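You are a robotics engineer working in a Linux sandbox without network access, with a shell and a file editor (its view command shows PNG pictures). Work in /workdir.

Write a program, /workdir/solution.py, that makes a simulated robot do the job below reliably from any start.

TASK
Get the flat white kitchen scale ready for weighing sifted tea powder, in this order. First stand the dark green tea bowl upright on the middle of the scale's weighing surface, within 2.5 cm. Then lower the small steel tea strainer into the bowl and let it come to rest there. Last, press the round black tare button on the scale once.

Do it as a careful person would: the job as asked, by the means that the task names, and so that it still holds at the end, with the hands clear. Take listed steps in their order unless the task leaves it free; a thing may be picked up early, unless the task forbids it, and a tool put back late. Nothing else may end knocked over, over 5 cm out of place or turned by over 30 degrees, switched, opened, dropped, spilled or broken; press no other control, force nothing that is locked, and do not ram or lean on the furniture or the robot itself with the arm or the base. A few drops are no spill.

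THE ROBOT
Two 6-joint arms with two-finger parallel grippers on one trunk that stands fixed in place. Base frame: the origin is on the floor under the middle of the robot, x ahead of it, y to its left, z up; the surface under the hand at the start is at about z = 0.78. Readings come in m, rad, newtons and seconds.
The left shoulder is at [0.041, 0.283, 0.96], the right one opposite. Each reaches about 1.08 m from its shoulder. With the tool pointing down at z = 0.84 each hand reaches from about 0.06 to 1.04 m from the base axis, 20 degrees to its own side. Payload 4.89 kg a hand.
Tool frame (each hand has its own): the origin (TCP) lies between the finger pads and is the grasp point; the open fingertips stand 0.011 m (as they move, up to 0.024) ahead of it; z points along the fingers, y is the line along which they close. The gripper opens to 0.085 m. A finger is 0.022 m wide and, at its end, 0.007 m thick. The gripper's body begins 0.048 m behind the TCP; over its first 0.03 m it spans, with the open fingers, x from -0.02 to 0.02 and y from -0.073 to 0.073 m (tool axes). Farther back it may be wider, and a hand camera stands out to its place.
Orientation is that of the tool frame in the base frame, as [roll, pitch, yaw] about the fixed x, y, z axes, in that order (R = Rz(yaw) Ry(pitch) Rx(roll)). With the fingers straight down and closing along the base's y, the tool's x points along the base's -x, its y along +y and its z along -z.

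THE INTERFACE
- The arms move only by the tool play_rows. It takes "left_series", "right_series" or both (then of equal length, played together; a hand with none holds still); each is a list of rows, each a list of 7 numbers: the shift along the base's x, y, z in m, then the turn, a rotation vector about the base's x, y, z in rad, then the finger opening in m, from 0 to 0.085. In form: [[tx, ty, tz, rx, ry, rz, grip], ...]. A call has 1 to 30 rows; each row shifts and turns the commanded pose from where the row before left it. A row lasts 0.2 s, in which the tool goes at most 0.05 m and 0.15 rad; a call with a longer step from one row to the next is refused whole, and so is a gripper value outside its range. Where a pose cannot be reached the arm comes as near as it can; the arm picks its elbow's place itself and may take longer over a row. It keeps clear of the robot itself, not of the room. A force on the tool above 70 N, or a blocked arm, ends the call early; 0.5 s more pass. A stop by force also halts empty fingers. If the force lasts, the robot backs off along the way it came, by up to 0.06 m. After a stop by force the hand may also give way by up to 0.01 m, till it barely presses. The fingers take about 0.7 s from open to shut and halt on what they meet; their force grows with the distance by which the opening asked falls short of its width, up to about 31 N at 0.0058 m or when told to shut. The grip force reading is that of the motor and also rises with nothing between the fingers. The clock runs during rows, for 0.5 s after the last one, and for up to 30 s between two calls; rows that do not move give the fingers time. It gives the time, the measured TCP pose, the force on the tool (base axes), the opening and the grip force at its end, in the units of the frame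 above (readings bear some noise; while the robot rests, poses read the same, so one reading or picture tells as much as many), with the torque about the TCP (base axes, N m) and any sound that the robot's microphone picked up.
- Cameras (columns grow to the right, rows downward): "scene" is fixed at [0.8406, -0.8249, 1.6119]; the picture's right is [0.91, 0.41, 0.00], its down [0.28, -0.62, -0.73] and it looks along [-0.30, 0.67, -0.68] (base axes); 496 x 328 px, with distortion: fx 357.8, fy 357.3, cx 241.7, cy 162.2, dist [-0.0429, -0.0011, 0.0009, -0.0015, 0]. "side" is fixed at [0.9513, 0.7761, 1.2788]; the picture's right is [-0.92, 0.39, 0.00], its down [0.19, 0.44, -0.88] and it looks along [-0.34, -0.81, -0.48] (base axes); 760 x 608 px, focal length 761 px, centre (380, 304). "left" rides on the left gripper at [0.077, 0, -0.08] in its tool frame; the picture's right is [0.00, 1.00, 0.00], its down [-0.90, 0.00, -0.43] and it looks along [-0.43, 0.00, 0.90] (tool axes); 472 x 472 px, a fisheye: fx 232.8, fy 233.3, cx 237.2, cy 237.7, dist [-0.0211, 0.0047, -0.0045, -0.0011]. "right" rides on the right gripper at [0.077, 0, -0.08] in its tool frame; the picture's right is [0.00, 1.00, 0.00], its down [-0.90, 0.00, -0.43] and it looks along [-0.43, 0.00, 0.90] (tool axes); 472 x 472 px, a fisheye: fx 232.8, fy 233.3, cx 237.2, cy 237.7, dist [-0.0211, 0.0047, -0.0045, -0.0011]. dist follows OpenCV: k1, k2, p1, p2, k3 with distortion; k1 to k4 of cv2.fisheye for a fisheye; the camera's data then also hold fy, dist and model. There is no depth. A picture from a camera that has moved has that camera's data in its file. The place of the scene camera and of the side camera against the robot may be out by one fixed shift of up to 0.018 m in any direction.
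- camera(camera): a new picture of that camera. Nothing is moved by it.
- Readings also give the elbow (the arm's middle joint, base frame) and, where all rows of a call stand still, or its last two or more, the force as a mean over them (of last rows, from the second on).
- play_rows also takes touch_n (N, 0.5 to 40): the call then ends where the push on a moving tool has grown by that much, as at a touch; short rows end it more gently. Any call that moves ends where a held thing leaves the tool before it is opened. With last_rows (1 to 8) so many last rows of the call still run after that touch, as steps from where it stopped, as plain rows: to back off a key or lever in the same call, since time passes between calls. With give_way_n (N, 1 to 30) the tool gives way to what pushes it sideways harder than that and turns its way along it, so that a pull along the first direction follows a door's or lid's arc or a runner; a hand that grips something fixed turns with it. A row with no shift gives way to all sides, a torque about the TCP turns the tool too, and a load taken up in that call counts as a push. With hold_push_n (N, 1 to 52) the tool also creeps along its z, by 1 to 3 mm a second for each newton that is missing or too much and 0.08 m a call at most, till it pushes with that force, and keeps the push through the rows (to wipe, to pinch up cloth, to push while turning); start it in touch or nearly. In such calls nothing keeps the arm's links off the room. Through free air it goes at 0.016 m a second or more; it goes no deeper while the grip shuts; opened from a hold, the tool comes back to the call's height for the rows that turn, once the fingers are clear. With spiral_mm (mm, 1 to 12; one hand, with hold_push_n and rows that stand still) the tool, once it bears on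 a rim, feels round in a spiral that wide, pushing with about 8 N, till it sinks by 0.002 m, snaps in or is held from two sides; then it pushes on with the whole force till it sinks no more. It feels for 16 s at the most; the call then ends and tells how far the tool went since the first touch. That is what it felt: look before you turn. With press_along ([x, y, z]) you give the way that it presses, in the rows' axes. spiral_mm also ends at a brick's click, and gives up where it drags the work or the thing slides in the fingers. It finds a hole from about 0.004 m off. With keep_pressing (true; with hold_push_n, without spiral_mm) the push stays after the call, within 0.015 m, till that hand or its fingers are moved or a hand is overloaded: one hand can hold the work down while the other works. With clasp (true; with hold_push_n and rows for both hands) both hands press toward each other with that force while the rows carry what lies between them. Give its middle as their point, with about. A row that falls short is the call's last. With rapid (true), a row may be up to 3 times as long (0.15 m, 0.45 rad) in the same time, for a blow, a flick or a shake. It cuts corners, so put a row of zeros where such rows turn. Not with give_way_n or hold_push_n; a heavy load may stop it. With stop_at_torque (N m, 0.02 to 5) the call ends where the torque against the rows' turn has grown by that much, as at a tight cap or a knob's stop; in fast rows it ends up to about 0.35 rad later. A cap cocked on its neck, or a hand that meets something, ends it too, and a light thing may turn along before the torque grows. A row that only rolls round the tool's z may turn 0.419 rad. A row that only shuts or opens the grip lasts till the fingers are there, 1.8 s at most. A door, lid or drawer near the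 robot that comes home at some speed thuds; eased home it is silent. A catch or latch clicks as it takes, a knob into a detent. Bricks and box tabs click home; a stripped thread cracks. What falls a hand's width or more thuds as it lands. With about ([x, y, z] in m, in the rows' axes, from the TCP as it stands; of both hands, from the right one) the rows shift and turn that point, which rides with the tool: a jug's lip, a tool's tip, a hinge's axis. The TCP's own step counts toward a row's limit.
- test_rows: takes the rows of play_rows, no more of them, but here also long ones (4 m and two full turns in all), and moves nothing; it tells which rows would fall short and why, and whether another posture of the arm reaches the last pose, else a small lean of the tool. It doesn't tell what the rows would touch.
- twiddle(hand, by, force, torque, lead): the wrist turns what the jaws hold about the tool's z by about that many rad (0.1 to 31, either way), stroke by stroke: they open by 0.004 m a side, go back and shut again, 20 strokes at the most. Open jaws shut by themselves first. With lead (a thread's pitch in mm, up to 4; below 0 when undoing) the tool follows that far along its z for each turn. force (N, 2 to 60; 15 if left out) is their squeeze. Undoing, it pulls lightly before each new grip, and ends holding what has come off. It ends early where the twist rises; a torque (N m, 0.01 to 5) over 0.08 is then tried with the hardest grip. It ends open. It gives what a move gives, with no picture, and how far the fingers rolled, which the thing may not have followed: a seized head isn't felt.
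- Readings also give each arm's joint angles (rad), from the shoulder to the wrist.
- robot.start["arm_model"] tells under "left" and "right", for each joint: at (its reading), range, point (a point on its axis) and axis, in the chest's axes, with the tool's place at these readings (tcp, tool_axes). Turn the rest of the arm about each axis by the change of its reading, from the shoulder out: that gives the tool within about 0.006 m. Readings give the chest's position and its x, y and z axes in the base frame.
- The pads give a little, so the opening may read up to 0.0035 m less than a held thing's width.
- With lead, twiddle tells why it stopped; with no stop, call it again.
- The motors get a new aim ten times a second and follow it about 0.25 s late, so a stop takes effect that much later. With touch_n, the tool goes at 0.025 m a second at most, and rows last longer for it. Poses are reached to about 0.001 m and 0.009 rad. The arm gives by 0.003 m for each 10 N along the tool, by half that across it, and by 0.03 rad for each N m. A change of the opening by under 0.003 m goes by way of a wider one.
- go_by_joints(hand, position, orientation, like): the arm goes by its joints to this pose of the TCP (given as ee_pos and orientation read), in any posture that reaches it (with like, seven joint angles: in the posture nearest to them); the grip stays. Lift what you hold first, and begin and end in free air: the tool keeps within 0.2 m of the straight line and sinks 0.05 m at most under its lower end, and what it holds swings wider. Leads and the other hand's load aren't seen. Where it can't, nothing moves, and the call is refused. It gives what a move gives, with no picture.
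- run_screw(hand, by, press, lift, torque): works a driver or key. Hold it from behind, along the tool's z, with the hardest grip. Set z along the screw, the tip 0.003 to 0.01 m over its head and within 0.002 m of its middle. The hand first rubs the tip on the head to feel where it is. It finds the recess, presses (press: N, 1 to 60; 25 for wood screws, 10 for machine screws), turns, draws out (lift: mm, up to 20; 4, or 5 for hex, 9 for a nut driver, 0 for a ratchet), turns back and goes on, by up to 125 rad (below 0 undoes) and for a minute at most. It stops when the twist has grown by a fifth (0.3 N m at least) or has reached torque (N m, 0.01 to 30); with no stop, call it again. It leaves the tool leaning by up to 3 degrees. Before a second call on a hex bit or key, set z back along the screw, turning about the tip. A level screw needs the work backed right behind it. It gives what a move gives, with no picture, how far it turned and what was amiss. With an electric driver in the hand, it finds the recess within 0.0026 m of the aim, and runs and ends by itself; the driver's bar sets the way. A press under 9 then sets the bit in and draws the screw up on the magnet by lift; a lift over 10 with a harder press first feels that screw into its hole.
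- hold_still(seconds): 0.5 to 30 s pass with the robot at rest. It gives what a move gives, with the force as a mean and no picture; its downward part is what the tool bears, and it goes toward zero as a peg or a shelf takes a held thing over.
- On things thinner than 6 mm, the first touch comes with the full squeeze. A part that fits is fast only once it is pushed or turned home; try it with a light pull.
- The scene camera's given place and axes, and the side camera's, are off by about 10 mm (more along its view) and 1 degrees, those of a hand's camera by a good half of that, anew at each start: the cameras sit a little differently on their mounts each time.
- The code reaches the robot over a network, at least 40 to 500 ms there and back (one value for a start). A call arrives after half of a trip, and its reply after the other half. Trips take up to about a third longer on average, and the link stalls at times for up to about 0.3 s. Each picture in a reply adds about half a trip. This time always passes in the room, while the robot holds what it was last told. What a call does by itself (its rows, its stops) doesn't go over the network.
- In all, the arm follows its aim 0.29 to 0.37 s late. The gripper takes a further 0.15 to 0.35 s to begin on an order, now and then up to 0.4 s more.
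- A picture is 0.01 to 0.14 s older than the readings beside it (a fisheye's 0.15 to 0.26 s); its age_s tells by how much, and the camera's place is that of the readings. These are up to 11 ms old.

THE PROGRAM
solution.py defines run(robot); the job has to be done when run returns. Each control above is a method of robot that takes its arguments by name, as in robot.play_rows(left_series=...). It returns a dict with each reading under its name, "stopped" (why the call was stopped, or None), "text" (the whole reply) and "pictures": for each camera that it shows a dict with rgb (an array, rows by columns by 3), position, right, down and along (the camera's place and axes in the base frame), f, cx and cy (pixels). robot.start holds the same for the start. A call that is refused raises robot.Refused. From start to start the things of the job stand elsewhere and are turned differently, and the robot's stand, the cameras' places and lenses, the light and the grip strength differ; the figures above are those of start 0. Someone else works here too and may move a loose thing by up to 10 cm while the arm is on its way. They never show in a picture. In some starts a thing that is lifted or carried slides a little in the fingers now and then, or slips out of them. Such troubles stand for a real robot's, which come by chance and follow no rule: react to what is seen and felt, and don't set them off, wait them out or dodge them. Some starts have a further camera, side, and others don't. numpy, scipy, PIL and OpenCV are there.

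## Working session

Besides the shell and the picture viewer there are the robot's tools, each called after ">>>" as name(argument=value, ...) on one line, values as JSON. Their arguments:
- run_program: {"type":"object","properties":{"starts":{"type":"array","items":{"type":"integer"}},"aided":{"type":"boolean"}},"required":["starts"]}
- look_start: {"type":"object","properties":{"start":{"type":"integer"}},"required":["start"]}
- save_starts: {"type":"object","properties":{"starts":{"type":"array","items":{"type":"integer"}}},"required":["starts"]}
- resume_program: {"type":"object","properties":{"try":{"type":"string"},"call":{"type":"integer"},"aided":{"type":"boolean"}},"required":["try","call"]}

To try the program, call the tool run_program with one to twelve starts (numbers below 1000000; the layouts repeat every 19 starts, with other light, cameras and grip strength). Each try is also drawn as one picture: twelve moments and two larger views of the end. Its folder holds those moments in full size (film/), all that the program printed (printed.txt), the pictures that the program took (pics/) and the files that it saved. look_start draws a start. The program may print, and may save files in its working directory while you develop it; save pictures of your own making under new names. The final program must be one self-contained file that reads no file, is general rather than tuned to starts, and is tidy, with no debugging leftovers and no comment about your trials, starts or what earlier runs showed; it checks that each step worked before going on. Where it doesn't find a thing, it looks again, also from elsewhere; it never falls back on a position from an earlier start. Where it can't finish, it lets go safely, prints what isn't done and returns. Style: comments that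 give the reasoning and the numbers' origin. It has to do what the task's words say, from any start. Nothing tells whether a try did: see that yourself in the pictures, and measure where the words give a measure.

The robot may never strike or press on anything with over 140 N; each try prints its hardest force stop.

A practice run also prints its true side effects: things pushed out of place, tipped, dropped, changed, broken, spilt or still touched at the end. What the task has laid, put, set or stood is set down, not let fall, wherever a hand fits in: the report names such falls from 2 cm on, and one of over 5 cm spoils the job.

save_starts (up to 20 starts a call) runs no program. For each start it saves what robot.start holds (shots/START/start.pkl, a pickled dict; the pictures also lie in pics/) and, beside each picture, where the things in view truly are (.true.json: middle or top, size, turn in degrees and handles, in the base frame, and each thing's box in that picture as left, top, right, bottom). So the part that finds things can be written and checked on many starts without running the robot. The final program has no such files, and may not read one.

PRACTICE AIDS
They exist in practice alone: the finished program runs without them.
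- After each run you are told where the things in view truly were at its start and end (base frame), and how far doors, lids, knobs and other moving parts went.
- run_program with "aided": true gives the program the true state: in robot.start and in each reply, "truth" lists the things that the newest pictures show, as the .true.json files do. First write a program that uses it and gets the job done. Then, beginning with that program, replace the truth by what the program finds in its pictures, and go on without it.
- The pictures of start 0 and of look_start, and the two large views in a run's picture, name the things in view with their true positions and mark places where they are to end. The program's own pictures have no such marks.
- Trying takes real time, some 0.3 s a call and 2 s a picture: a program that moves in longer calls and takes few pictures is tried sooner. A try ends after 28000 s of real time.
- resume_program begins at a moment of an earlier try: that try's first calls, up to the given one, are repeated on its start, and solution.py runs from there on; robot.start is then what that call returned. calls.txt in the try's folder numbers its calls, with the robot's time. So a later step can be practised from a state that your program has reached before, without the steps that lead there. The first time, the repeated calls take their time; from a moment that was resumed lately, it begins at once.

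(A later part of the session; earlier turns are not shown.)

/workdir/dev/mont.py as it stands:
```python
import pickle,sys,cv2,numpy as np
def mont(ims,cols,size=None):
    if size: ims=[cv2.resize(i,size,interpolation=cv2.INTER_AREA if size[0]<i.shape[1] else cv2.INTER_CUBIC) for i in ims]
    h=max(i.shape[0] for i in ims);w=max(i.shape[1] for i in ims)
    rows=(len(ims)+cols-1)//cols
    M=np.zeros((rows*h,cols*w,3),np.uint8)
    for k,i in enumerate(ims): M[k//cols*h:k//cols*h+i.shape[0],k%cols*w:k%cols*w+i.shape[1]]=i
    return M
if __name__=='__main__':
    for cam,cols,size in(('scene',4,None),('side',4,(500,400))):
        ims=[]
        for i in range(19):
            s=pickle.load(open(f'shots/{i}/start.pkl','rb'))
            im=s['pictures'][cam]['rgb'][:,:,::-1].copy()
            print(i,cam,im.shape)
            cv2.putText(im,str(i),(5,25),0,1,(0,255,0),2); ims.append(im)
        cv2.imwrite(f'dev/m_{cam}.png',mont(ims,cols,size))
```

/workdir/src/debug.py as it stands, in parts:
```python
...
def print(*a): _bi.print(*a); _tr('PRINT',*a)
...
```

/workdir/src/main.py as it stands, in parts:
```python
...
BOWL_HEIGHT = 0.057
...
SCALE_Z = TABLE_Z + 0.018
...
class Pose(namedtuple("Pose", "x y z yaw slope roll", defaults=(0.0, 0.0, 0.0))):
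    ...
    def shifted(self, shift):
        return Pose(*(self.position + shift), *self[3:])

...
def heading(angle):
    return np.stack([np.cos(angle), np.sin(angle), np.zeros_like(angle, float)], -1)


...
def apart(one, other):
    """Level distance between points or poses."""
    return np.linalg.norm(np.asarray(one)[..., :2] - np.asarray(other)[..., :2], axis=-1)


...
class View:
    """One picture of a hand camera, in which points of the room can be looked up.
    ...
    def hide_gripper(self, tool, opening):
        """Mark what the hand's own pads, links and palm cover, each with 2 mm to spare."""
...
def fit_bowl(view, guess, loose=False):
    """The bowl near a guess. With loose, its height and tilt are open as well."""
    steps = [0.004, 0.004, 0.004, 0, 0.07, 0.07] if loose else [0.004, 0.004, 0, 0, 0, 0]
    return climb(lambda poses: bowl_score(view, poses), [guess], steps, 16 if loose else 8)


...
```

```bash
cd /workdir && sed -n 800,1250p src/main.py
```

```text
        self.scale = self.bowl = self.strainer = None  # as last seen or held
        self.stack = np.zeros(3)  # out of the way until it is seen
        self.bowl_view = None  # the latest look down on the bowl
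        self.bowl_watch = None  # how the waiting left hand sees the bowl on the scale
        self.gripped = None  # the strainer's and the right hand's pose when the fingers shut
        self.held_at = None  # the right hand's pose to which self.strainer belongs while it is held

    def search(self, name, arm, find, enough, last_place, nearer_z=None):
        """Look down on a thing: first where it was, then all over the arm's side of the table.

        A doubtful fit close to where it was is also looked at from the height nearer_z.
        """
        side = np.sign(arm.axis[1])
        posts = [(x, side * y) for x, y in product((0.42, 0.72), (0.08, 0.33, 0.58))]
        for post in [last_place, *sorted(posts, key=lambda post: apart(post, last_place))]:
            for _ in range(3):  # what shows only from the side is looked at from above as well
                view = arm.look_down_on(post)
                fit = find(view)
                if fit.score < LIKELY or apart(fit.pose, post) < 0.12 or fit.pose.y * side < -0.1:
                    break
                post = fit.pose
            if nearer_z and LIKELY < fit.score < enough and apart(fit.pose, last_place) < 0.15:
                view = arm.look_down_on(fit.pose, nearer_z)
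                fit = find(view)
            if fit.score > enough:
                return fit.pose, view
        raise Unfinished(f"the {name} was not found")

    def repeat(self, name, arm, is_in_place, put_in_place):
        """Look, and try again, until a thing has been set down and is seen to be in its place."""
        set_down = False  # what has only fallen into place is taken up again
        for _ in range(ATTEMPTS):
            try:
                if is_in_place() and set_down:
                    return
                set_down = False
                put_in_place()
                set_down = True
            except Setback as why:
                print(f"Trying the {name} again: {why}.")
                self.make_safe(arm)
        if not is_in_place():
            raise Unfinished(f"the {name} is not in place after {ATTEMPTS} attempts")

    @staticmethod
    def make_safe(arm):
        for _ in range(2):  # the thing may yet slip out while it is being set down
            try:
                return arm.back_off()
            except Setback as why:
                print(f"While the {arm.side} hand backed off, {why}.")

    def update_scale(self, view):
        """Follow the scale, which is loose too. Tells whether it shows."""
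        fit = fit_scale(view, self.scale)
        if fit.score < SURE + 0.15:  # moved along its length, it would still match on both flanks
            fit = max(fit, find_scale(view))
        if fit.score > SURE:
            self.scale = fit.pose
        return fit.score > SURE

    def bowl_offset(self):
        return apart(self.bowl, self.scale.place(PAN))

    def survey(self):
        """Find the scale, take first guesses at the rest, and make room for the left hand."""
        score, self.scale = find_scale(self.right.first_view)
        if score < SURE:
            self.scale, _ = self.search("scale", self.right, find_scale, SURE, self.right.home)
        score, bowl = find_bowl(self.left.first_view, self.scale)
        self.bowl = bowl if score > SURE else Pose(self.scale.x + 0.1, self.left.axis[1], TABLE_Z)
        self.strainer = Pose(0.4, min(self.scale.y - 0.3, -0.33), TABLE_Z)  # amid the right arm's side
        score, strainer = find_strainer(self.right.look_down_on(self.strainer), self.scale)
        if score > LIKELY:
            self.strainer = strainer

    # Step 1: the bowl

    def stand_bowl(self):
        self.repeat("bowl", self.left, self.bowl_is_on_pan, self.move_bowl)
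        # The left hand waits to the side, from where its camera can tell if the bowl is disturbed.
        self.bowl_watch = find_bowl(self.left.look_down_on(self.bowl.position + [0, 0.33, 0]), self.scale)

    def bowl_is_on_pan(self):
        self.bowl, self.bowl_view = self.search("bowl", self.left, partial(find_bowl, scale=self.scale),
                                                BOWL_FOUND, self.bowl)
        if beyond_scale(self.bowl, self.scale) > 0:
            return False
        return self.update_scale(self.bowl_view) and self.bowl_offset() < PAN_AIM

    def move_bowl(self):
        arm = self.left
        stack = find_stack([self.left.first_view, self.right.first_view, self.bowl_view],
                           (self.bowl.position + self.scale.position) / 2)
        self.stack = self.stack if stack is None else stack
        for side, way in bowl_plans(self.bowl_view, self.bowl, self.scale, self.stack, arm):
            hover = rim_grip(self.bowl.position, way[0].yaw, side).shifted(0.08 * UP)
            if arm.can_reach(*arm.way_up(hover)[::-1], hover.shifted(-0.08 * UP), *way, *arm.way_up(way[-1])):
                break
        else:
            raise Unfinished("no free side of the bowl is in reach")
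        arm.travel(hover)
        self.grip_bowl(hover.yaw, side)
        try:
            arm.move(arm.pose.shifted(0.015 * UP), way[0], step=Arm.CARRYING / 2)
            self.see_held_bowl(arm.look(), side)
            sag = max(0, way[0].z - self.bowl.z - 0.005)  # if it has slid down, the hand goes higher
            arm.move(*(tool.shifted(sag * UP) for tool in way), step=Arm.CARRYING)
            self.set_bowl_down(side)
        finally:  # whether set down or lost, it is to be looked for under the hand
            self.bowl = self.bowl_under_hand(side)

    def grip_bowl(self, yaw, side):
        arm = self.left
        view = arm.look()
        standing = find_bowl(view, self.scale)
        tilted = fit_bowl(view, standing.pose, loose=True)  # it may have come down on something's edge
        score, bowl = tilted if tilted.score > standing.score + 0.2 else standing
        moved = apart(bowl, self.bowl) > MOVED
        if score > SURE:
            self.bowl = bowl
        if moved or score <= SURE:
            raise Setback("it is no longer where it was")
        to_wall = WALL_RADIUS * heading(yaw + side * np.pi / 2)
        grip = rim_grip(bowl.place(to_wall) - to_wall, yaw, side)
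        grip = grip._replace(z=max(grip.z, TABLE_Z + TIPS_SHUT + 0.012))  # on the low side of a tilted bowl
        arm.grip = 0.05  # 22 mm of play on each side, and the inner finger clears the curved bottom
        arm.move(grip._replace(z=max(grip.z, bowl.z) + TIPS_SHUT + 0.012))
        self.confirm_bowl()
        if arm.move(grip, step=Arm.FEELING, touch_n=3):
            raise Setback("a finger met something on the way down")
        self.confirm_bowl()
        arm.set_grip(SHUT)
        if not arm.holding:
            raise Setback("the fingers missed the rim")

    def confirm_bowl(self):
        score, bowl = fit_bowl(self.left.look(), self.bowl)
        if score < SURE or apart(bowl, self.bowl) > MOVED:
            raise Setback("it is no longer where it was")

    def bowl_under_hand(self, side):
        tool = self.left.pose
        return Pose(*(tool.position - rim_grip(np.zeros(3), tool.yaw, side).position))

    def see_held_bowl(self, view, side):
        self.bowl = self.bowl_under_hand(side)
        score, bowl = fit_held(partial(bowl_score, view), self.bowl, self.left.pose, BOWL_PLAY)
        if score > SURE:
            self.bowl = bowl

    def set_bowl_down(self, side):
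        """Bowl and scale show in one picture here, so the camera's error largely cancels."""
        arm = self.left
        view = arm.look()
        if not self.update_scale(view):
            raise Setback("the scale does not show under it")
        self.see_held_bowl(view, side)
        middle = self.bowl.place(-BOWL_HEIGHT / 2 * UP)  # a tilted bowl rocks upright about here
        arm.move(arm.pose.shifted(at_height(self.scale.place(PAN) - middle, 0)), step=Arm.CARRYING)
        arm.lower_until_borne(arm.pose.z - (SCALE_Z + BOWL_HEIGHT) + 0.015)
        arm.release()

    def bowl_was_disturbed(self):
        if self.bowl_watch.score < LIKELY:
            return False
        return apart(find_bowl(self.left.look(), self.scale).pose, self.bowl_watch.pose) > PAN_LIMIT - PAN_AIM

    # Step 2: the strainer

    def seat_strainer(self):
        self.repeat("strainer", self.right, self.strainer_is_seated, self.move_strainer)

    def strainer_is_seated(self):
        find = partial(find_strainer, scale=self.scale)
        score = 0
        if beyond_scale(self.strainer, self.scale) < 0:
            # Against the bowl and the white scale the thin wires show only from nearby.
            yaw = self.right.pose.yaw
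            self.right.grip = OPEN
            self.right.move(Pose(*(self.bowl.position - HANDLE_GRIP * heading(yaw) + 0.09 * UP), yaw))
            view = self.right.look()
            score, strainer = find(view)
        if score < STRAINER_FOUND:
            strainer, view = self.search("strainer", self.right, find, STRAINER_FOUND, self.strainer, CLEAR_Z + 0.03)
        self.strainer = strainer
        if beyond_scale(self.strainer, self.scale) > 0:
            return False
        self.update_scale(view)
        score, bowl = find_bowl(view, self.scale)
        if score > SURE:
            self.bowl = bowl
        return apart(self.strainer, self.bowl) < WALL_RADIUS - RING_RADIUS  # the whole ring is inside

    def move_strainer(self):
        arm = self.right
        self.grip_strainer()
        self.gripped, self.held_at = (self.strainer, arm.pose), arm.pose
        try:
            at_bowl = apart(self.strainer, self.bowl) < BOWL_RADIUS + HANDLE_END  # then it rises past the rim
            arm.move(arm.pose.shifted((0.1 if at_bowl else STRAINER_LIFT) * UP), step=Arm.CARRYING / 2)
            self.see_held_strainer()
            self.carry_strainer()
            arm.lower_until_borne(self.strainer.z - (SCALE_Z + SEATED_HEIGHT) + 0.012)
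        finally:
            self.follow_hand()
        arm.release()

    def hover_over_handle(self):
        """Follow the strainer until it is seen to lie where the hand aims. Returns the grip."""
        arm = self.right
        for _ in range(4):
            for grip in handle_grips(self.strainer, arm):
                hover = drawn_back(grip, 0.08)
                if arm.can_reach(*arm.way_up(hover)[::-1], hover, drawn_back(grip, -0.01)):  # 10 mm to spare
                    break
            else:
                raise Unfinished("the strainer's handle is out of reach")
            arm.travel(hover)
            view = arm.look()
            score, strainer = fit_strainer(view, [find_strainer(view, self.scale).pose, self.strainer])
            if score < LIKELY:
                break
            aimed, self.strainer = self.strainer, strainer
            turned = nearest_turn(strainer.yaw - aimed.yaw, 0)
            if apart(strainer, aimed) < MOVED and abs(turned) < MOVED / HANDLE_END:
                return handle_grip(strainer, grip.yaw + turned, grip.slope, grip.roll)
            if score < STRAINER_FOUND:
                self.strainer = aimed
                break
        raise Setback("it is no longer where it was")

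    def grip_strainer(self):
        arm = self.right
        grip = self.hover_over_handle()
        arm.grip = 0.04  # 11 mm of play on each side of the handle
        arm.move(drawn_back(grip, 0.045))  # the tips are still over the basket's highest point
        score, strainer = fit_strainer(arm.look(), [self.strainer])
        if score < LIKELY or apart(strainer, self.strainer) > MOVED / 2:
            raise Setback("it is no longer where it was")
        if arm.move(grip, step=Arm.FEELING, touch_n=3):
            if arm.pose.z > grip.z + 0.007:
                raise Setback("a finger met something on the way down")
            arm.move(arm.pose.shifted(0.002 * UP))  # off the table, as the tips advance when they shut
        arm.set_grip(SHUT)
        if not arm.holding:
            raise Setback("the fingers missed the handle")

    def follow_hand(self):
        self.strainer, self.held_at = self.strainer.carried(self.held_at, self.right.pose), self.right.pose

    def see_held_strainer(self):
        """Measure how the strainer sits in the fingers, between which it can slide and swivel."""
        self.follow_hand()
        tool = self.right.pose
        as_gripped = self.gripped[0].carried(self.gripped[1], tool)
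        score, strainer = fit_held(partial(ring_score, self.right.look()), as_gripped, tool, STRAINER_PLAY)
        if score < LIKELY:
            raise Setback("it does not sit properly in the fingers")
        self.strainer = strainer

    def tool_for_ring(self, place, yaw):
        """The tool's pose that holds the ring over the rim's height at a place, sloped as it will lie."""
        tool = self.right.pose
        # It is held 4 degrees steeper than it will lie, so that the basket lands first: a handle
        # pressed on the rim would lever it up. Past 34 degrees the camera would dip to the rim.
        slope = max(SEATED_SLOPE - np.radians(4), self.strainer.slope - tool.slope - np.radians(34))
        wanted = Pose(*at_height(place, self.bowl.z + BASKET_DEPTH + 0.02), yaw, slope, 0)
        return tool.carried(self.strainer._replace(yaw=nearest_turn(self.strainer.yaw, tool.yaw)), wanted)

    def bring_strainer_near(self, lengthwise):
        """Take it low over the table to the scale's near corner, and close round that corner up to
        the bowl. It passes 6 cm from the button, which it must not hit if it slips."""
        arm = self.right
        corner = self.scale._replace(yaw=lengthwise).place([*(-SCALE_HALF - [0.09, 0.05]), 0])
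        entry = heading(lengthwise + np.radians(60))
        raised = arm.pose.shifted(max(0, TABLE_Z + LYING_HEIGHT + STRAINER_LIFT - self.strainer.z) * UP)
        for yaw in lengthwise + np.radians([45, 55, 70, 90]):  # the handle trails as far as the wrist allows
            at_corner = raised._replace(**dict(zip("xy", corner - HANDLE_GRIP * heading(yaw))), yaw=yaw)
            beside = self.tool_for_ring(self.bowl.position - 2 * BOWL_RADIUS * entry, yaw)
            if arm.can_reach(at_corner._replace(yaw=yaw - 0.1), beside._replace(yaw=yaw - 0.1)):
                break
        arm.move(raised, at_corner, step=Arm.CARRYING)
        if self.bowl_was_disturbed():
            print("The bowl has been moved; it is put back first.")
            self.stand_bowl()
        self.see_held_strainer()
        arm.move(self.tool_for_ring(self.bowl.position - 2 * BOWL_RADIUS * entry, yaw), step=Arm.CARRYING)
        self.see_held_strainer()

    def carry_strainer(self):
        """Hold it over its seat with the handle across the scale's right flank, clear of the button."""
        arm = self.right
        lengthwise = nearest_turn(2 * self.scale.yaw, 0) / 2  # the scale's axis, away from the robot
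        if apart(self.strainer, self.bowl) > BOWL_RADIUS + HANDLE_END:
            self.bring_strainer_near(lengthwise)
        yaw = lengthwise + np.pi / 2
        # 4 mm past the middle the basket lies deepest, and its lug is still clear of the wall.
        seat = self.bowl.position + 0.004 * heading(yaw)
        for _ in range(3):  # until it is seen to hang there
            arm.move(self.tool_for_ring(seat, yaw), step=Arm.CARRYING)
            self.see_held_strainer()
            if apart(self.strainer, seat) < 0.003:
                break

    # Step 3: the button

    def press_tare(self):
        if self.bowl_offset() > PAN_LIMIT:
            raise Unfinished("the bowl has left the middle of the scale")
        # A further, firmer press follows only if there was no click and the weight still shows.
        for force in (6, 10, 15):
            self.look_at_button()
            clicked = self.push_button(force)
            zero = display_shows_zero(self.look_at_button(), self.scale)
            if clicked and not zero:
                print("The tare button clicked, but the display is not seen to show zero.")
            if clicked or zero:
                return
        raise Unfinished("the tare button does not respond")

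    def look_at_button(self):
        """From 0.1 m over the button, with the camera on the side away from the bowl."""
        arm = self.right
        arm.grip = OPEN
        for _ in range(ATTEMPTS):
            button = self.scale.place(BUTTON)
            arm.travel(Pose(*(button + 0.1 * UP), nearest_turn(self.scale.yaw + np.pi, np.pi)))
            view = arm.look()
            score, scale = climb(lambda poses: button_score(view, poses), [self.scale], [0.003, 0.003, 0, 0, 0, 0])
            if score > SURE + 0.2:  # a plain edge would give half
                self.scale = scale
                return view
            self.scale, _ = self.search("scale", arm, find_scale, SURE, self.scale)
        raise Unfinished("the tare button was not found")

    def push_button(self, force):
        """One stroke with shut fingers, 1 mm a row, that backs off in the same call."""
        arm = self.right
        arm.set_grip(SHUT)
        start = Pose(*(self.scale.place(BUTTON) + (TIPS_SHUT + 0.012) * UP), arm.pose.yaw)
        arm.move(start, step=Arm.CARRYING)
        depths = [*np.linspace(0, 0.022, 23), 0.012, 0.002]
        reply = arm.play([start.shifted(-depth * UP) for depth in depths], touch_n=force, last_rows=2)
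        return "click" in str(reply.get("heard"))


def run(robot):
    job = Job(robot)
    steps = [("stand the bowl on the scale", job.stand_bowl), ("rest the strainer in the bowl", job.seat_strainer),
             ("press the tare button", job.press_tare)]
    try:
        job.survey()
        while steps:
            steps[0][1]()
            steps.pop(0)
        job.right.rise_to(TRAVEL_Z)
        print(f"Done: the bowl stands {1000 * job.bowl_offset():.0f} mm from the middle of the scale, "
              "the strainer rests in it, and tare is pressed.")
    except (Unfinished, Setback, robot.Refused) as why:
        for arm in (job.left, job.right):
            job.make_safe(arm)
        print(f"Stopped, because {why}. Not done: {', '.join(name for name, _ in steps) or 'nothing'}.")
```

```bash
cd /workdir && cat runs/011_start37/printed.txt; cat dev/tr.sh; cat dev/mk.sh; cat dev/mki.py; cat dev/ed.py; ls dev
```

```text
Trying the strainer again: it slipped out of the fingers.
Trying the strainer again: it slipped out of the fingers.
Done: the bowl stands 2 mm from the middle of the scale, the strainer rests in it, and tare is pressed.
# tr.sh run from to   (times)
awk -v a=$2 -v b=$3 '{ if ($1+0>0 && $1 ~ /^[0-9.]+$/) t=$1+0; if (t>=a && t<=b) print }' runs/$1/trace.txt | sed -E "s/ T=\[[^]]*\]//; s/stopped in row ([0-9]+) \((left|right) hand\): the/STOP\1/; s/'//g; s/, / /g; s/([^0-9])0\.([0-9])/\1.\2/g; s/<[a-z_]+ / /; s/ +/ /g" | cut -c1-170
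cd /workdir; cat src/main.py src/debug.py > solution.py; python3 -c "import solution"
import sys; sys.path.insert(0,'dev')
from geo import truth
I={tuple(truth(int(a.split(':')[0])%19)['tea bowl']['centre'][:2]):tuple(float(x) if x else None for x in a.split(':')[1:]) for a in sys.argv[1:]}
open('solution.py','w').write(open('src/main.py').read()+open('src/debug.py').read()+f'\n_INJ={I}\n'+open('src/inject.py').read())
class Ed:
    def __init__(s): s.t=open('/workdir/src/main.py').read()
    def rep(s,a,b,n=1):
        assert s.t.count(a)==n,(a,s.t.count(a)); s.t=s.t.replace(a,b)
    def between(s,a,b,new):
        assert s.t.count(a)==1,(a,s.t.count(a)); i=s.t.index(a); j=s.t.index(b,i+len(a)); s.t=s.t[:i]+new+s.t[j:]
    def save(s): open('/workdir/src/main.py','w').write(s.t)
aided1.py
aided2.py
c_bo.png
c_st.png
crop.py
data.py
ed.py
geo.py
m_hand.png
m_scene.png
m_side.png
mk.sh
mki.py
mont.py
mounts.pkl
mounts2.pkl
show.py
showlog.py
summ.py
t_all.py
t_cal.py
t_cal2.py
t_cal3.py
t_carve.py
t_ch.py
t_find.py
t_fp.py
t_held.py
t_plan.py
t_sp.py
t_st.py
t_stack.py
t_steel.py
t_wire.py
tr.sh
v.png
v1.png
```

```bash
cd /workdir && awk 'length>120{print FILENAME": "FNR": "length}' src/main.py; python3 -m pyflakes src/main.py 2>&1 | head; for n in $(grep -oE '^[A-Z_]+(, [A-Z_]+)* =' src/main.py | tr -d '=,' ); do c=$(grep -cw $n src/main.py); [ $c -lt 2 ] && echo unused $n; done; ls runs | tail -20
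```

```text
src/main.py: 457: 121
src/main.py: 470: 122
src/main.py: 471: 127
src/main.py: 484: 122
src/main.py: 565: 123
python3.13: No module named pyflakes
008_start12
008_start13
008_start14
008_start15
008_start16
008_start17
008_start9
009_start13
009_start14
009_start3
009_start5
010_start13
010_start14
010_start3
010_start5
011_start21
011_start27
011_start29
011_start32
011_start37
```

```bash
cd /workdir && grep -n "slipped\|left the tool" runs/011_start37/trace.txt | cut -c1-250; cat src/debug.py; cat src/inject.py; ls runs/011_start37 runs/011_start37/film
```

```text
62:  66.3 r bring_strainer_near<carry_strainer [0.374 -0.229 0.847 | 39 -6 0] w=0.0003 F=[1.0, 0.2, -0.5] T=[0.01, 0.02, 0.0] stopped in row 10 (right hand): the held thing left the tool; the commanded 
63:PRINT Trying the strainer again: it slipped out of the fingers.
93: 102.0 r bring_strainer_near<carry_strainer [0.420 -0.173 0.876 | 45 0 -0] w=0.0001 F=[-0.3, 0.3, 0.4] T=[0.01, -0.03, 0.01] stopped in row 1 (right hand): the held thing left the tool; the commanded  
94:PRINT Trying the strainer again: it slipped out of the fingers.


# ======== development hook ========
import pickle as _pk, builtins as _bi, sys as _sys
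_LOG=[]; _T={}; _t=[0]
def _tr(*a): _bi.print(*a,file=open('trace.txt','a'))
def print(*a): _bi.print(*a); _tr('PRINT',*a)
def _f(p): return '['+' '.join(f'{v:.3f}' for v in p[:3])+' | '+' '.join(f'{np.degrees(v):.0f}' for v in p[3:])+']'
def _truth(rep):
    t=rep.get('truth') or []
    for x in (t['things'] if isinstance(t,dict) else t): _T[x['name']]=x
def _who():
    f=_sys._getframe(2); n=[]
    while f and len(n)<3:
        if f.f_code.co_name not in('play','move','look','w','<lambda>','_p'): n.append(f.f_code.co_name)
        f=f.f_back
    return '<'.join(n[:2])
_note,_view=Arm.note,Arm.view_of
def _n(s,rep,y):
    r=_note(s,rep,y); h=s.side; _t[0]=rep['t']
    _tr(f"{rep['t']:6.1f} {h[0]} {_who()} {_f(s.pose)} w={s.opening} F={rep.get(h+'_mean force',rep[h+'_contact_force'])} T={rep[h+'_torque']}",(rep['stopped'] or '')[:75],rep.get('heard',''),*[rep[k] for k in rep if 'out of reach' in k])
    return r
def _v(s,rep):
    v=_view(s,rep); _truth(rep)
    _LOG.append(dict(tag=_who(),cam=s.side,pic=rep['pictures'][s.side],mount=s.mount_error,pose=tuple(s.pose),opening=s.opening,truth=dict(_T),t=_t[0]))
    _tr('   look',len(_LOG)-1,s.side,round(s.mount_score,2),*[(n[4:],_T[n]['centre'],_T[n]['yaw'],_T[n]['tilt']) for n in('tea bowl','tea strainer') if n in _T])
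    return v
Arm.note,Arm.view_of=_n,_v
_depth=[0]
def _wrap(name):
    fn=globals()[name]
    def w(*a,**k):
        _depth[0]+=1
        try: r=fn(*a,**k)
        finally: _depth[0]-=1
        if not _depth[0]:
            _tr('     ',name,f'{r.score:.2f} {_f(r.pose)}' if isinstance(r,Fit) else r)
            _LOG[-1].setdefault('fits',[]).append((name,(r.score,tuple(r.pose)) if isinstance(r,Fit) else r))
        return r
    globals()[name]=w
for _name in 'fit_held find_bowl fit_bowl find_strainer fit_strainer find_scale fit_scale find_stack display_shows_zero'.split(): _wrap(_name)
_run=run
def run(robot):
    try: _run(robot)
    finally: _pk.dump(_LOG,open('log.pkl','wb'))

# ======== development: dropped things at chosen places (by the bowl's true start x,y) ========
_play=Arm.play; _job=[None]; _inj={}
_init=Job.__init__
def _i(s,robot):
    _init(s,robot); _job[0]=s
    c=_T['tea bowl']['centre']; k=min(_INJ,key=lambda k:np.hypot(k[0]-c[0],k[1]-c[1])); _inj.update(zip(('left','right'),_INJ[k])); print('inject',_inj)
Job.__init__=_i
def _p(s,poses,**o):
    j=_job[0]; D=_inj.get(s.side)
    if D is not None and s.holding and s.opening<.025:
        if s.side=='left':
            side=1 if np.dot(j.bowl.position-_g[0].position,heading(_g[0].yaw+np.pi/2))>0 else -1
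            d=[apart(p.position-rim_grip(np.zeros(3),p.yaw,-side).position,j.scale.place(PAN)) for p in poses]
        else: d=[apart(j.gripped[0].carried(j.gripped[1],p),j.bowl) for p in poses]
        hit=np.flatnonzero(np.array(d)<D)
        if len(hit):
            i=max(1,hit[0]); _inj[s.side]=None
            ps=(poses+[poses[-1]]*3)[:i+3]; ser=s.series(ps+[ps[-1]]*4); rows=ser[s.side+'_series']
            for r in rows[max(0,i-2):i+2]: r[6]=s.opening+.012
            rep=s.note(s.robot.play_rows(**ser),ps[-1].yaw); s.set_grip(SHUT); return rep
    if not s.holding or s.opening>.025: _g[0]=s.pose
    return _play(s,poses,**o)
_g=[None]
Arm.play=_p
runs/011_start37:
calls.txt
film
film.png
log.pkl
pics
printed.txt
solution.py
trace.txt

runs/011_start37/film:
00_0s.png
01_12s.png
02_25s.png
03_44s.png
04_60s.png
05_73s.png
06_88s.png
07_100s.png
08_115s.png
09_140s.png
10_159s.png
11_172s.png
```

```bash
cd /workdir && bash dev/tr.sh 011_start37 58 180 | head -120
```

```text
 59.7 r grip_strainer [.287 -.325 .811 | 28 -6 1] w=.0398 F=[.8 .5 -.1] 
 61.6 r set_grip [.287 -.324 .811 | 28 -6 1] w=.0178 F=[.22 .05 .14] 
 63.4 r move_strainer [.286 -.325 .847 | 28 -6 1] w=.0178 F=[-.6 .3 .4] 
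 look 14 right .92 (bowl [.695 .021 .828] 22.0 0) (strainer [.314 -.309 .839] 29.0 0)
 fit_held 1.00 [.351 -.288 .851 | 29 14 -0]
 66.3 r bring_strainer_near [.374 -.229 .847 | 39 -6 0] w=.0003 F=[1.0 .2 -.5] STOP10 held thing left the tool; the commanded 
PRINT Trying the strainer again: it slipped out of the fingers.
 67.7 r rise_to [.372 -.230 .915 | 39 -6 0] w=.0003 F=[-.2 .8 .7] 
 73.5 r travel [.472 -.180 1.070 | 180 -0 -0] w=.0849 F=[.5 1.2 1.0] 
 look 15 right .92 (bowl [.695 .021 .828] 22.0 0) (strainer [.347 -.264 .804] 34.0 3)
 find_strainer .98 [.381 -.237 .815 | 34 14 0]
 80.0 r travel [.316 -.283 .890 | 34 0 0] w=.0849 F=[-.1 -.1 .2] 
 look 16 right .92 (bowl [.695 .021 .828] 22.0 0) (strainer [.379 -.207 .804] 37.0 3)
 find_strainer 1.00 [.403 -.199 .815 | 36 14 0]
 fit_strainer 1.00 [.403 -.200 .817 | 35 14 -0]
 84.0 r travel [.339 -.243 .895 | 35 0 -0] w=.0849 F=[.8 .0 .5] 
 look 17 right .92 (bowl [.695 .021 .828] 22.0 0) (strainer [.393 -.182 .804] 38.0 3)
 find_strainer 1.00 [.426 -.153 .815 | 39 14 0]
 fit_strainer 1.00 [.426 -.153 .815 | 39 14 -0]
 87.8 r travel [.367 -.202 .890 | 39 -0 0] w=.0849 F=[-.6 -.3 -.2] 
 look 18 right .92 (bowl [.695 .021 .828] 22.0 0) (strainer [.393 -.182 .804] 38.0 3)
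 find_strainer .96 [.427 -.152 .815 | 39 14 0]
 fit_strainer 1.00 [.426 -.153 .819 | 39 17 -1]
 90.1 r grip_strainer [.367 -.200 .856 | 39 -0 0] w=.0398 F=[.2 .0 -.1] 
 look 19 right .92 (bowl [.695 .021 .828] 22.0 0) (strainer [.393 -.182 .804] 38.0 3)
 fit_strainer .97 [.426 -.154 .819 | 39 16 -2]
 94.4 r grip_strainer [.368 -.202 .811 | 39 0 -0] w=.0398 F=[.8 .0 -.3] 
 96.3 r set_grip [.368 -.202 .811 | 39 0 -0] w=.0181 F=[-.17 .0 -.01] 
 98.1 r move_strainer [.366 -.202 .846 | 39 0 -0] w=.0181 F=[.1 -.2 .5] 
 look 20 right .92 (bowl [.695 .021 .828] 22.0 0) (strainer [.391 -.182 .819] 39.0 20)
 fit_held .98 [.424 -.153 .822 | 39 -7 -0]
 100.5 r bring_strainer_near [.420 -.173 .875 | 45 0 -0] w=.006 F=[.3 .1 -.1] 
 look 21 left .98 (bowl [.695 .021 .828] 22.0 0) (strainer [.426 -.166 .804] 44.0 3)
 find_bowl .74 [.694 .016 .855 | 0 0 0]
 look 22 right .92 (bowl [.695 .021 .828] 22.0 0) (strainer [.426 -.166 .804] 44.0 3)
 fit_held .92 [.461 -.129 .823 | 45 -29 -1]
 102.0 r bring_strainer_near [.420 -.173 .876 | 45 0 -0] w=.0001 F=[-.3 .3 .4] STOP1 held thing left the tool; the commanded 
PRINT Trying the strainer again: it slipped out of the fingers.
 103.2 r rise_to [.420 -.172 .914 | 45 0 -0] w=.0001 F=[-1.2 -.6 .6] 
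 108.8 r travel [.501 -.130 1.072 | 180 -0 0] w=.0852 F=[-.1 .1 -.2] 
 look 23 right .92 (bowl [.695 .021 .828] 22.0 0) (strainer [.426 -.166 .804] 44.0 3)
 find_strainer .98 [.455 -.135 .815 | 43 14 0]
 115.1 r travel [.397 -.187 .891 | 43 -0 -0] w=.0852 F=[.5 -.6 -.3] 
 look 24 right .92 (bowl [.695 .021 .828] 22.0 0) (strainer [.426 -.166 .804] 44.0 3)
 find_strainer 1.00 [.457 -.135 .815 | 43 14 0]
 fit_strainer 1.00 [.456 -.135 .817 | 43 15 0]
 117.4 r grip_strainer [.398 -.186 .856 | 43 -0 -0] w=.0396 F=[.1 -.4 .5] 
 look 25 right .92 (bowl [.695 .021 .828] 22.0 0) (strainer [.426 -.166 .804] 44.0 3)
 fit_strainer .98 [.456 -.136 .822 | 42 17 2]
 121.8 r grip_strainer [.401 -.189 .812 | 43 -0 -0] w=.0396 F=[-.3 .0 .3] 
 123.5 r set_grip [.401 -.189 .812 | 43 0 0] w=.018 F=[.2 .15 .29] 
 125.3 r move_strainer [.400 -.190 .847 | 43 0 0] w=.018 F=[-.2 .3 -.3] 
 look 26 right .92 (bowl [.695 .021 .828] 22.0 0) (strainer [.425 -.167 .838] 44.0 3)
 fit_held 1.00 [.456 -.136 .850 | 43 14 0]
 127.1 r bring_strainer_near [.423 -.173 .847 | 45 -0 0] w=.018 F=[.1 .3 -1.0] 
 look 27 left .98 (bowl [.695 .021 .828] 22.0 0) (strainer [.446 -.15 .838] 46.0 3)
 find_bowl .74 [.694 .016 .855 | 0 0 0]
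 look 28 right .92 (bowl [.695 .021 .828] 22.0 0) (strainer [.446 -.15 .838] 46.0 3)
 fit_held 1.00 [.475 -.118 .851 | 45 15 0]
 130.8 r bring_strainer_near [.589 -.133 .946 | 45 -33 -0] w=.018 F=[-.2 -1.1 -.3] 
 look 29 right .92 (bowl [.695 .021 .828] 22.0 0) (strainer [.605 -.118 .921] 46.0 34)
 fit_held 1.00 [.634 -.086 .908 | 45 -19 -0]
 133.6 r carry_strainer [.696 -.041 .947 | 90 -34 -0] w=.018 F=[.4 .4 -.5] 
 look 30 right .92 (bowl [.695 .021 .828] 22.0 0) (strainer [.696 -.018 .921] 90.0 34)
 fit_held .98 [.694 .024 .909 | 90 -18 -1]
 135.0 r upward_force [.695 -.041 .947 | 90 -34 -0] w=.018 F=[.22 -.1 -.23] 
 140.1 r lower_until_borne [.697 -.042 .885 | 90 -34 -0] w=.018 F=[.1 -.1 .4] STOP23 force on the tool changed by as much as 
 141.2 r upward_force [.697 -.042 .885 | 90 -34 -0] w=.018 F=[-.26 -.31 -.28] 
 142.4 r lower_until_borne [.696 -.043 .885 | 90 -34 -0] w=.018 F=[.1 -.5 .0] 
 143.6 r upward_force [.696 -.043 .885 | 90 -34 -0] w=.018 F=[-.01 -.31 .02] 
 144.7 r lower_until_borne [.696 -.042 .885 | 90 -34 -0] w=.018 F=[.4 -.5 3.3] 
 145.8 r upward_force [.696 -.042 .885 | 90 -34 -0] w=.018 F=[-.17 -.28 2.77] 
 147.8 r set_grip [.696 -.042 .884 | 90 -34 -0] w=.0475 F=[-.1 -.04 .44] 
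 149.6 r release [.695 -.043 .943 | 90 -34 -0] w=.0475 F=[.0 .0 .3] 
 151.5 r strainer_is_seated [.695 -.061 .946 | 90 -0 -0] w=.0851 F=[.3 .1 .2] 
 look 31 right .92 (bowl [.695 .021 .828] 22.0 0) (strainer [.696 -.022 .855] 90.0 30)
 find_strainer .62 [.691 .024 .843 | 92 -15 0]
 fit_scale .85 [.680 .022 .798 | 0 0 0]
 find_bowl .91 [.696 .019 .855 | 0 0 0]
 159.3 r travel [.594 -.035 .903 | 180 0 0] w=.0851 F=[-1.1 -.2 .4] 
 look 32 right .92 (bowl [.695 .021 .828] 22.0 0) (strainer [.696 -.022 .855] 90.0 30)
 161.8 r set_grip [.594 -.035 .903 | 180 0 0] w=.0001 F=[.03 .06 -.19] 
 163.6 r push_button [.593 -.034 .836 | 180 0 0] w=.0001 F=[.3 -.2 -.3] 
 168.8 r push_button [.594 -.034 .842 | 180 0 0] w=.0001 F=[-.1 .0 .6] click
 170.2 r travel [.590 -.034 .901 | 180 -0 -0] w=.0852 F=[1.2 -.3 .3] 
 look 33 right .92 (bowl [.695 .021 .828] 22.0 0) (strainer [.696 -.022 .855] 90.0 30)
 display_shows_zero True
 172.4 r rise_to [.593 -.035 1.071 | 180 -0 -0] w=.0852 F=[-1.2 .6 -.5] 
PRINT Done: the bowl stands 2 mm from the middle of the scale the strainer rests in it and tare is pressed.
```

View /workdir/runs/011_start37/film.png

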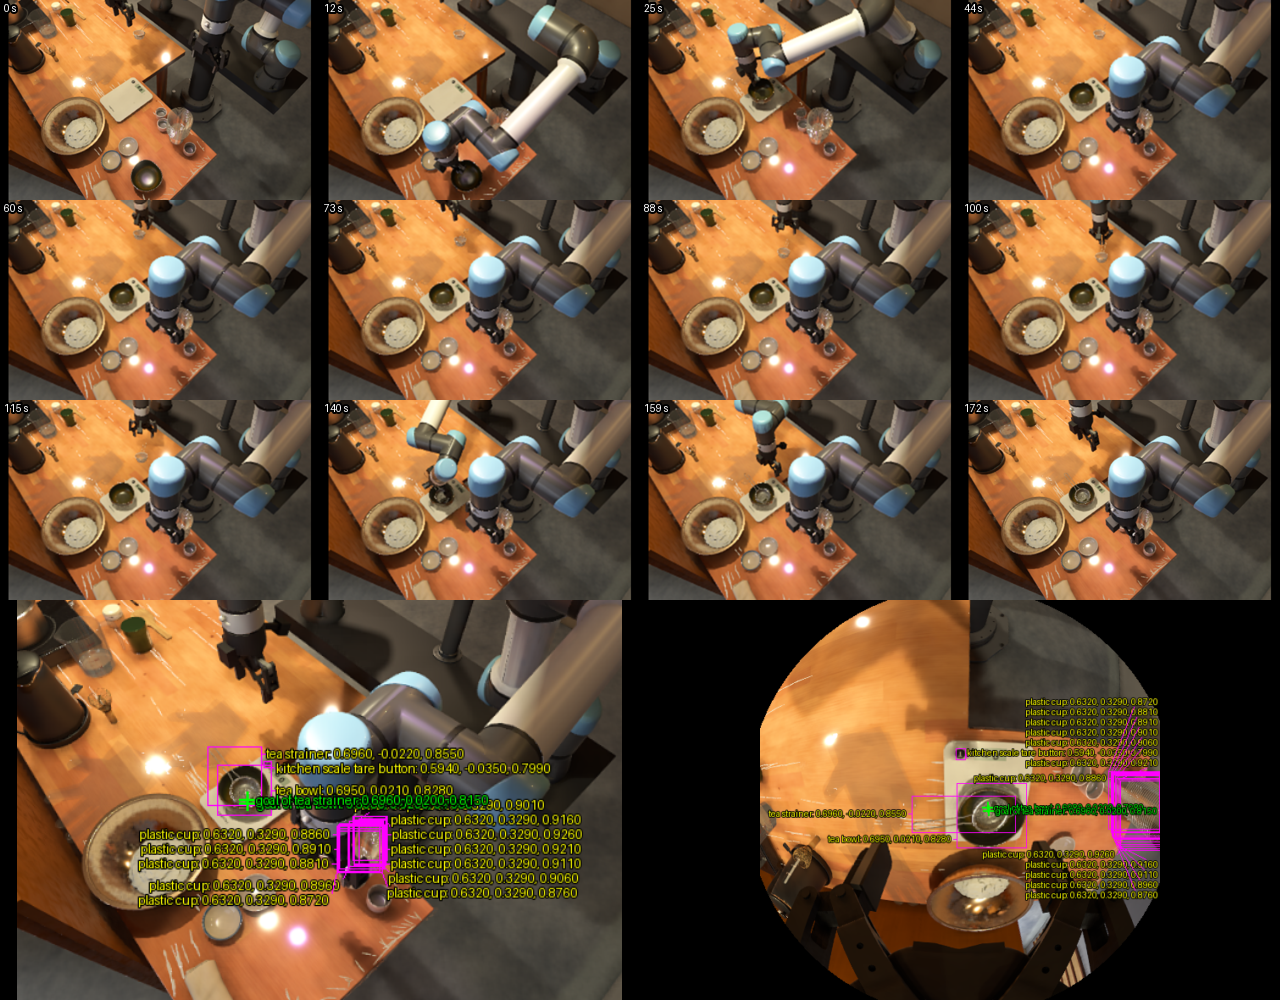

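```bash
cd /workdir && cp src/main.py src/main_011.py && cat dev/showlog.py | head -40; cat dev/t_all.py; head -30 runs/011_start37/calls.txt | cut -c1-200; grep -n "holding" src/main.py
```

```text
import pickle,cv2,sys
sys.path.insert(0,'dev')
from mont import mont
L=pickle.load(open(sys.argv[1]+'/log.pkl','rb'))
cams=sys.argv[2].split(',')
ims=[]
for e in L:
    if e['cam'] in cams:
        im=e['pic']['rgb'][:,:,::-1].copy(); cv2.putText(im,e['tag'],(5,20),0,.6,(0,255,0),2); ims.append(im)
cv2.imwrite('dev/v.png',mont(ims,int(sys.argv[3]) if len(sys.argv)>3 else 4))
from data import *
from multiprocessing import Pool
import time
cv2.setNumThreads(1)
E=[e for e in entries(sys.argv[1],[]) if e['cam']=='right' and any(n=='find_strainer' for n,_ in e.get('fits',[]))]
def job(i):
    e=E[i]; T=true_strainer(e); v=view_of(e); t0=time.time(); F=find_strainer(v,true_scale(e))
    seen=v.read(T.place([[0,0,0],[-.1,0,0]]),v.usable)[0].min()>0
    return e['tag'].split('<')[0],e['run'][5:],e['k'],seen,F.score,apart(F.pose,T),np.degrees(nearest_turn(F.pose.yaw-T.yaw,0)),time.time()-t0
R=Pool().map(job,range(len(E)))
for kind in sorted({r[0] for r in R}):
    G=[r for r in R if r[0]==kind and r[5]<.015 and abs(r[6])<8]; A=np.array([r[4:] for r in G])
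    print(kind,len(G),'scores',np.sort(A[:,0])[:5].round(2),'max err',abs(A[:,1:]).max(0).round(3))
    for r in R:
        if r[0]==kind and (r not in G or r[4]<.55): print('   ',*r[1:4],np.round(r[4:],3))
1 3.2 s play_rows
2 3.4 s camera
3 6.7 s play_rows
4 6.9 s camera
5 7.6 s test_rows
6 10.0 s play_rows
7 10.1 s camera
8 11.7 s play_rows
9 11.8 s camera
10 15.5 s play_rows
11 15.6 s camera
12 17.9 s play_rows
13 19.8 s play_rows
14 19.9 s camera
15 25.2 s play_rows
16 25.4 s camera
17 26.8 s play_rows
18 27.9 s hold_still
19 31.2 s play_rows
20 32.3 s hold_still
21 33.5 s play_rows
22 34.6 s hold_still
23 36.6 s play_rows
24 38.4 s play_rows
25 40.5 s play_rows
26 40.7 s camera
27 43.8 s play_rows
28 44.0 s camera
29 45.8 s play_rows
30 45.9 s camera
583:    def holding(self):
613:        was_holding = self.holding
618:            if was_holding and not self.holding:
623:                if was_holding and not self.holding:
692:        if self.holding:
933:        if not arm.holding:
1045:        if not arm.holding:
```

```bash
cd /workdir && cat > dev/t_seat.py <<'E'
import sys,glob,pickle; sys.path.insert(0,'src')
from main import *
for r in sorted(sum((glob.glob(a) for a in sys.argv[1:]),[])):
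    try: L=pickle.load(open(r+'/log.pkl','rb'))
    except Exception: continue
    for k,e in enumerate(L):
        if e['cam']=='right' and 'see_held_strainer' in e['tag'] and 'tea bowl' in e['truth']:
            c=e['truth']['tea bowl']['centre']; b=Pose(c[0],c[1],SCALE_Z+BOWL_HEIGHT)
            v=View(e['pic'],e['mount']); v.hide_gripper(Pose(*e['pose']),e['opening'])
            f=fit_bowl(v,b); 
            off=[fit_bowl(v,b.shifted(0.035*heading(np.array(a)))) for a in np.arange(4)*np.pi/2]
            if apart(e['pose'],b)<.4: print(r[5:],k,f'd={apart(e["pose"],b):.2f} {f.score:.2f} err {1000*apart(f.pose,b):.0f}  off',' '.join(f'{o.score:.2f}/{1000*apart(o.pose,b):.0f}' for o in off))
E
python3 dev/t_seat.py 'runs/011*' 'runs/008*' | sort -k3,3 | head -60
```

```text
011_start21 18 d=0.06 0.60 err 5  off 0.11/26 0.24/34 0.21/37 0.19/33
011_start27 18 d=0.06 0.70 err 4  off 0.15/42 0.28/41 0.23/42 0.22/26
011_start37 30 d=0.06 0.63 err 5  off 0.14/39 0.19/41 0.22/38 0.21/34
011_start29 18 d=0.07 0.67 err 7  off 0.14/38 0.26/32 0.25/36 0.55/10
011_start32 18 d=0.07 0.66 err 1  off 0.15/42 0.22/41 0.21/27 0.19/42
008_start10 22 d=0.08 0.66 err 2  off 0.17/35 0.22/40 0.31/42 0.28/24
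008_start12 24 d=0.08 0.70 err 0  off 0.15/37 0.21/33 0.22/44 0.41/35
008_start15 18 d=0.08 0.52 err 2  off 0.19/32 0.17/40 0.28/35 0.46/37
008_start16 18 d=0.08 0.90 err 5  off 0.15/43 0.14/45 0.23/39 0.14/34
008_start17 19 d=0.08 0.56 err 4  off 0.15/37 0.17/33 0.23/38 0.43/36
008_start9 18 d=0.08 0.73 err 5  off 0.16/39 0.21/33 0.18/33 0.40/27
011_start27 17 d=0.18 0.00 err 9  off 0.00/35 0.00/35 0.04/35 0.12/42
011_start21 17 d=0.19 0.00 err 0  off 0.00/35 0.00/35 0.02/38 0.05/38
011_start29 17 d=0.19 0.00 err 0  off 0.00/35 0.00/35 0.01/45 0.02/39
011_start32 17 d=0.19 0.00 err 0  off 0.00/35 0.00/35 0.00/35 0.04/35
011_start37 29 d=0.19 0.00 err 0  off 0.00/35 0.00/35 0.00/35 0.04/45
008_start10 21 d=0.21 0.00 err 0  off 0.00/35 0.00/35 0.00/35 0.00/35
008_start12 23 d=0.21 0.00 err 0  off 0.00/35 0.00/35 0.00/35 0.05/44
008_start15 17 d=0.21 0.00 err 0  off 0.00/35 0.00/35 0.00/35 0.00/35
008_start16 17 d=0.21 0.06 err 5  off 0.04/25 0.00/35 0.05/19 0.09/47
008_start17 18 d=0.21 0.00 err 0  off 0.00/35 0.00/35 0.00/35 0.03/52
008_start9 17 d=0.21 0.00 err 0  off 0.00/35 0.00/35 0.00/35 0.06/40
008_start10 20 d=0.26 0.00 err 0  off 0.00/35 0.00/35 0.00/35 0.00/35
008_start12 22 d=0.26 0.00 err 0  off 0.00/35 0.00/35 0.00/35 0.00/35
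008_start15 16 d=0.26 0.00 err 0  off 0.00/35 0.00/35 0.00/35 0.00/35
008_start16 16 d=0.26 0.00 err 0  off 0.00/35 0.00/35 0.00/35 0.00/35
008_start17 17 d=0.26 0.00 err 0  off 0.00/35 0.00/35 0.00/35 0.00/35
008_start9 16 d=0.26 0.00 err 0  off 0.00/35 0.00/35 0.00/35 0.00/35
011_start27 16 d=0.33 0.00 err 0  off 0.00/35 0.00/35 0.00/35 0.00/35
011_start29 16 d=0.33 0.00 err 0  off 0.00/35 0.00/35 0.00/35 0.00/35
011_start32 16 d=0.33 0.00 err 0  off 0.00/35 0.00/35 0.00/35 0.00/35
011_start37 28 d=0.33 0.00 err 0  off 0.00/35 0.00/35 0.00/35 0.00/35
011_start21 16 d=0.34 0.00 err 0  off 0.00/35 0.00/35 0.00/35 0.00/35
011_start37 22 d=0.34 0.00 err 0  off 0.00/35 0.00/35 0.00/35 0.00/35
011_start37 26 d=0.36 0.00 err 0  off 0.00/35 0.00/35 0.00/35 0.00/35
008_start10 18 d=0.37 0.00 err 0  off 0.00/35 0.00/35 0.00/35 0.00/35
008_start12 20 d=0.38 0.00 err 0  off 0.00/35 0.00/35 0.00/35 0.00/35
011_start29 14 d=0.38 0.00 err 0  off 0.00/35 0.00/35 0.00/35 0.00/35
011_start37 20 d=0.40 0.00 err 0  off 0.00/35 0.00/35 0.00/35 0.00/35
```

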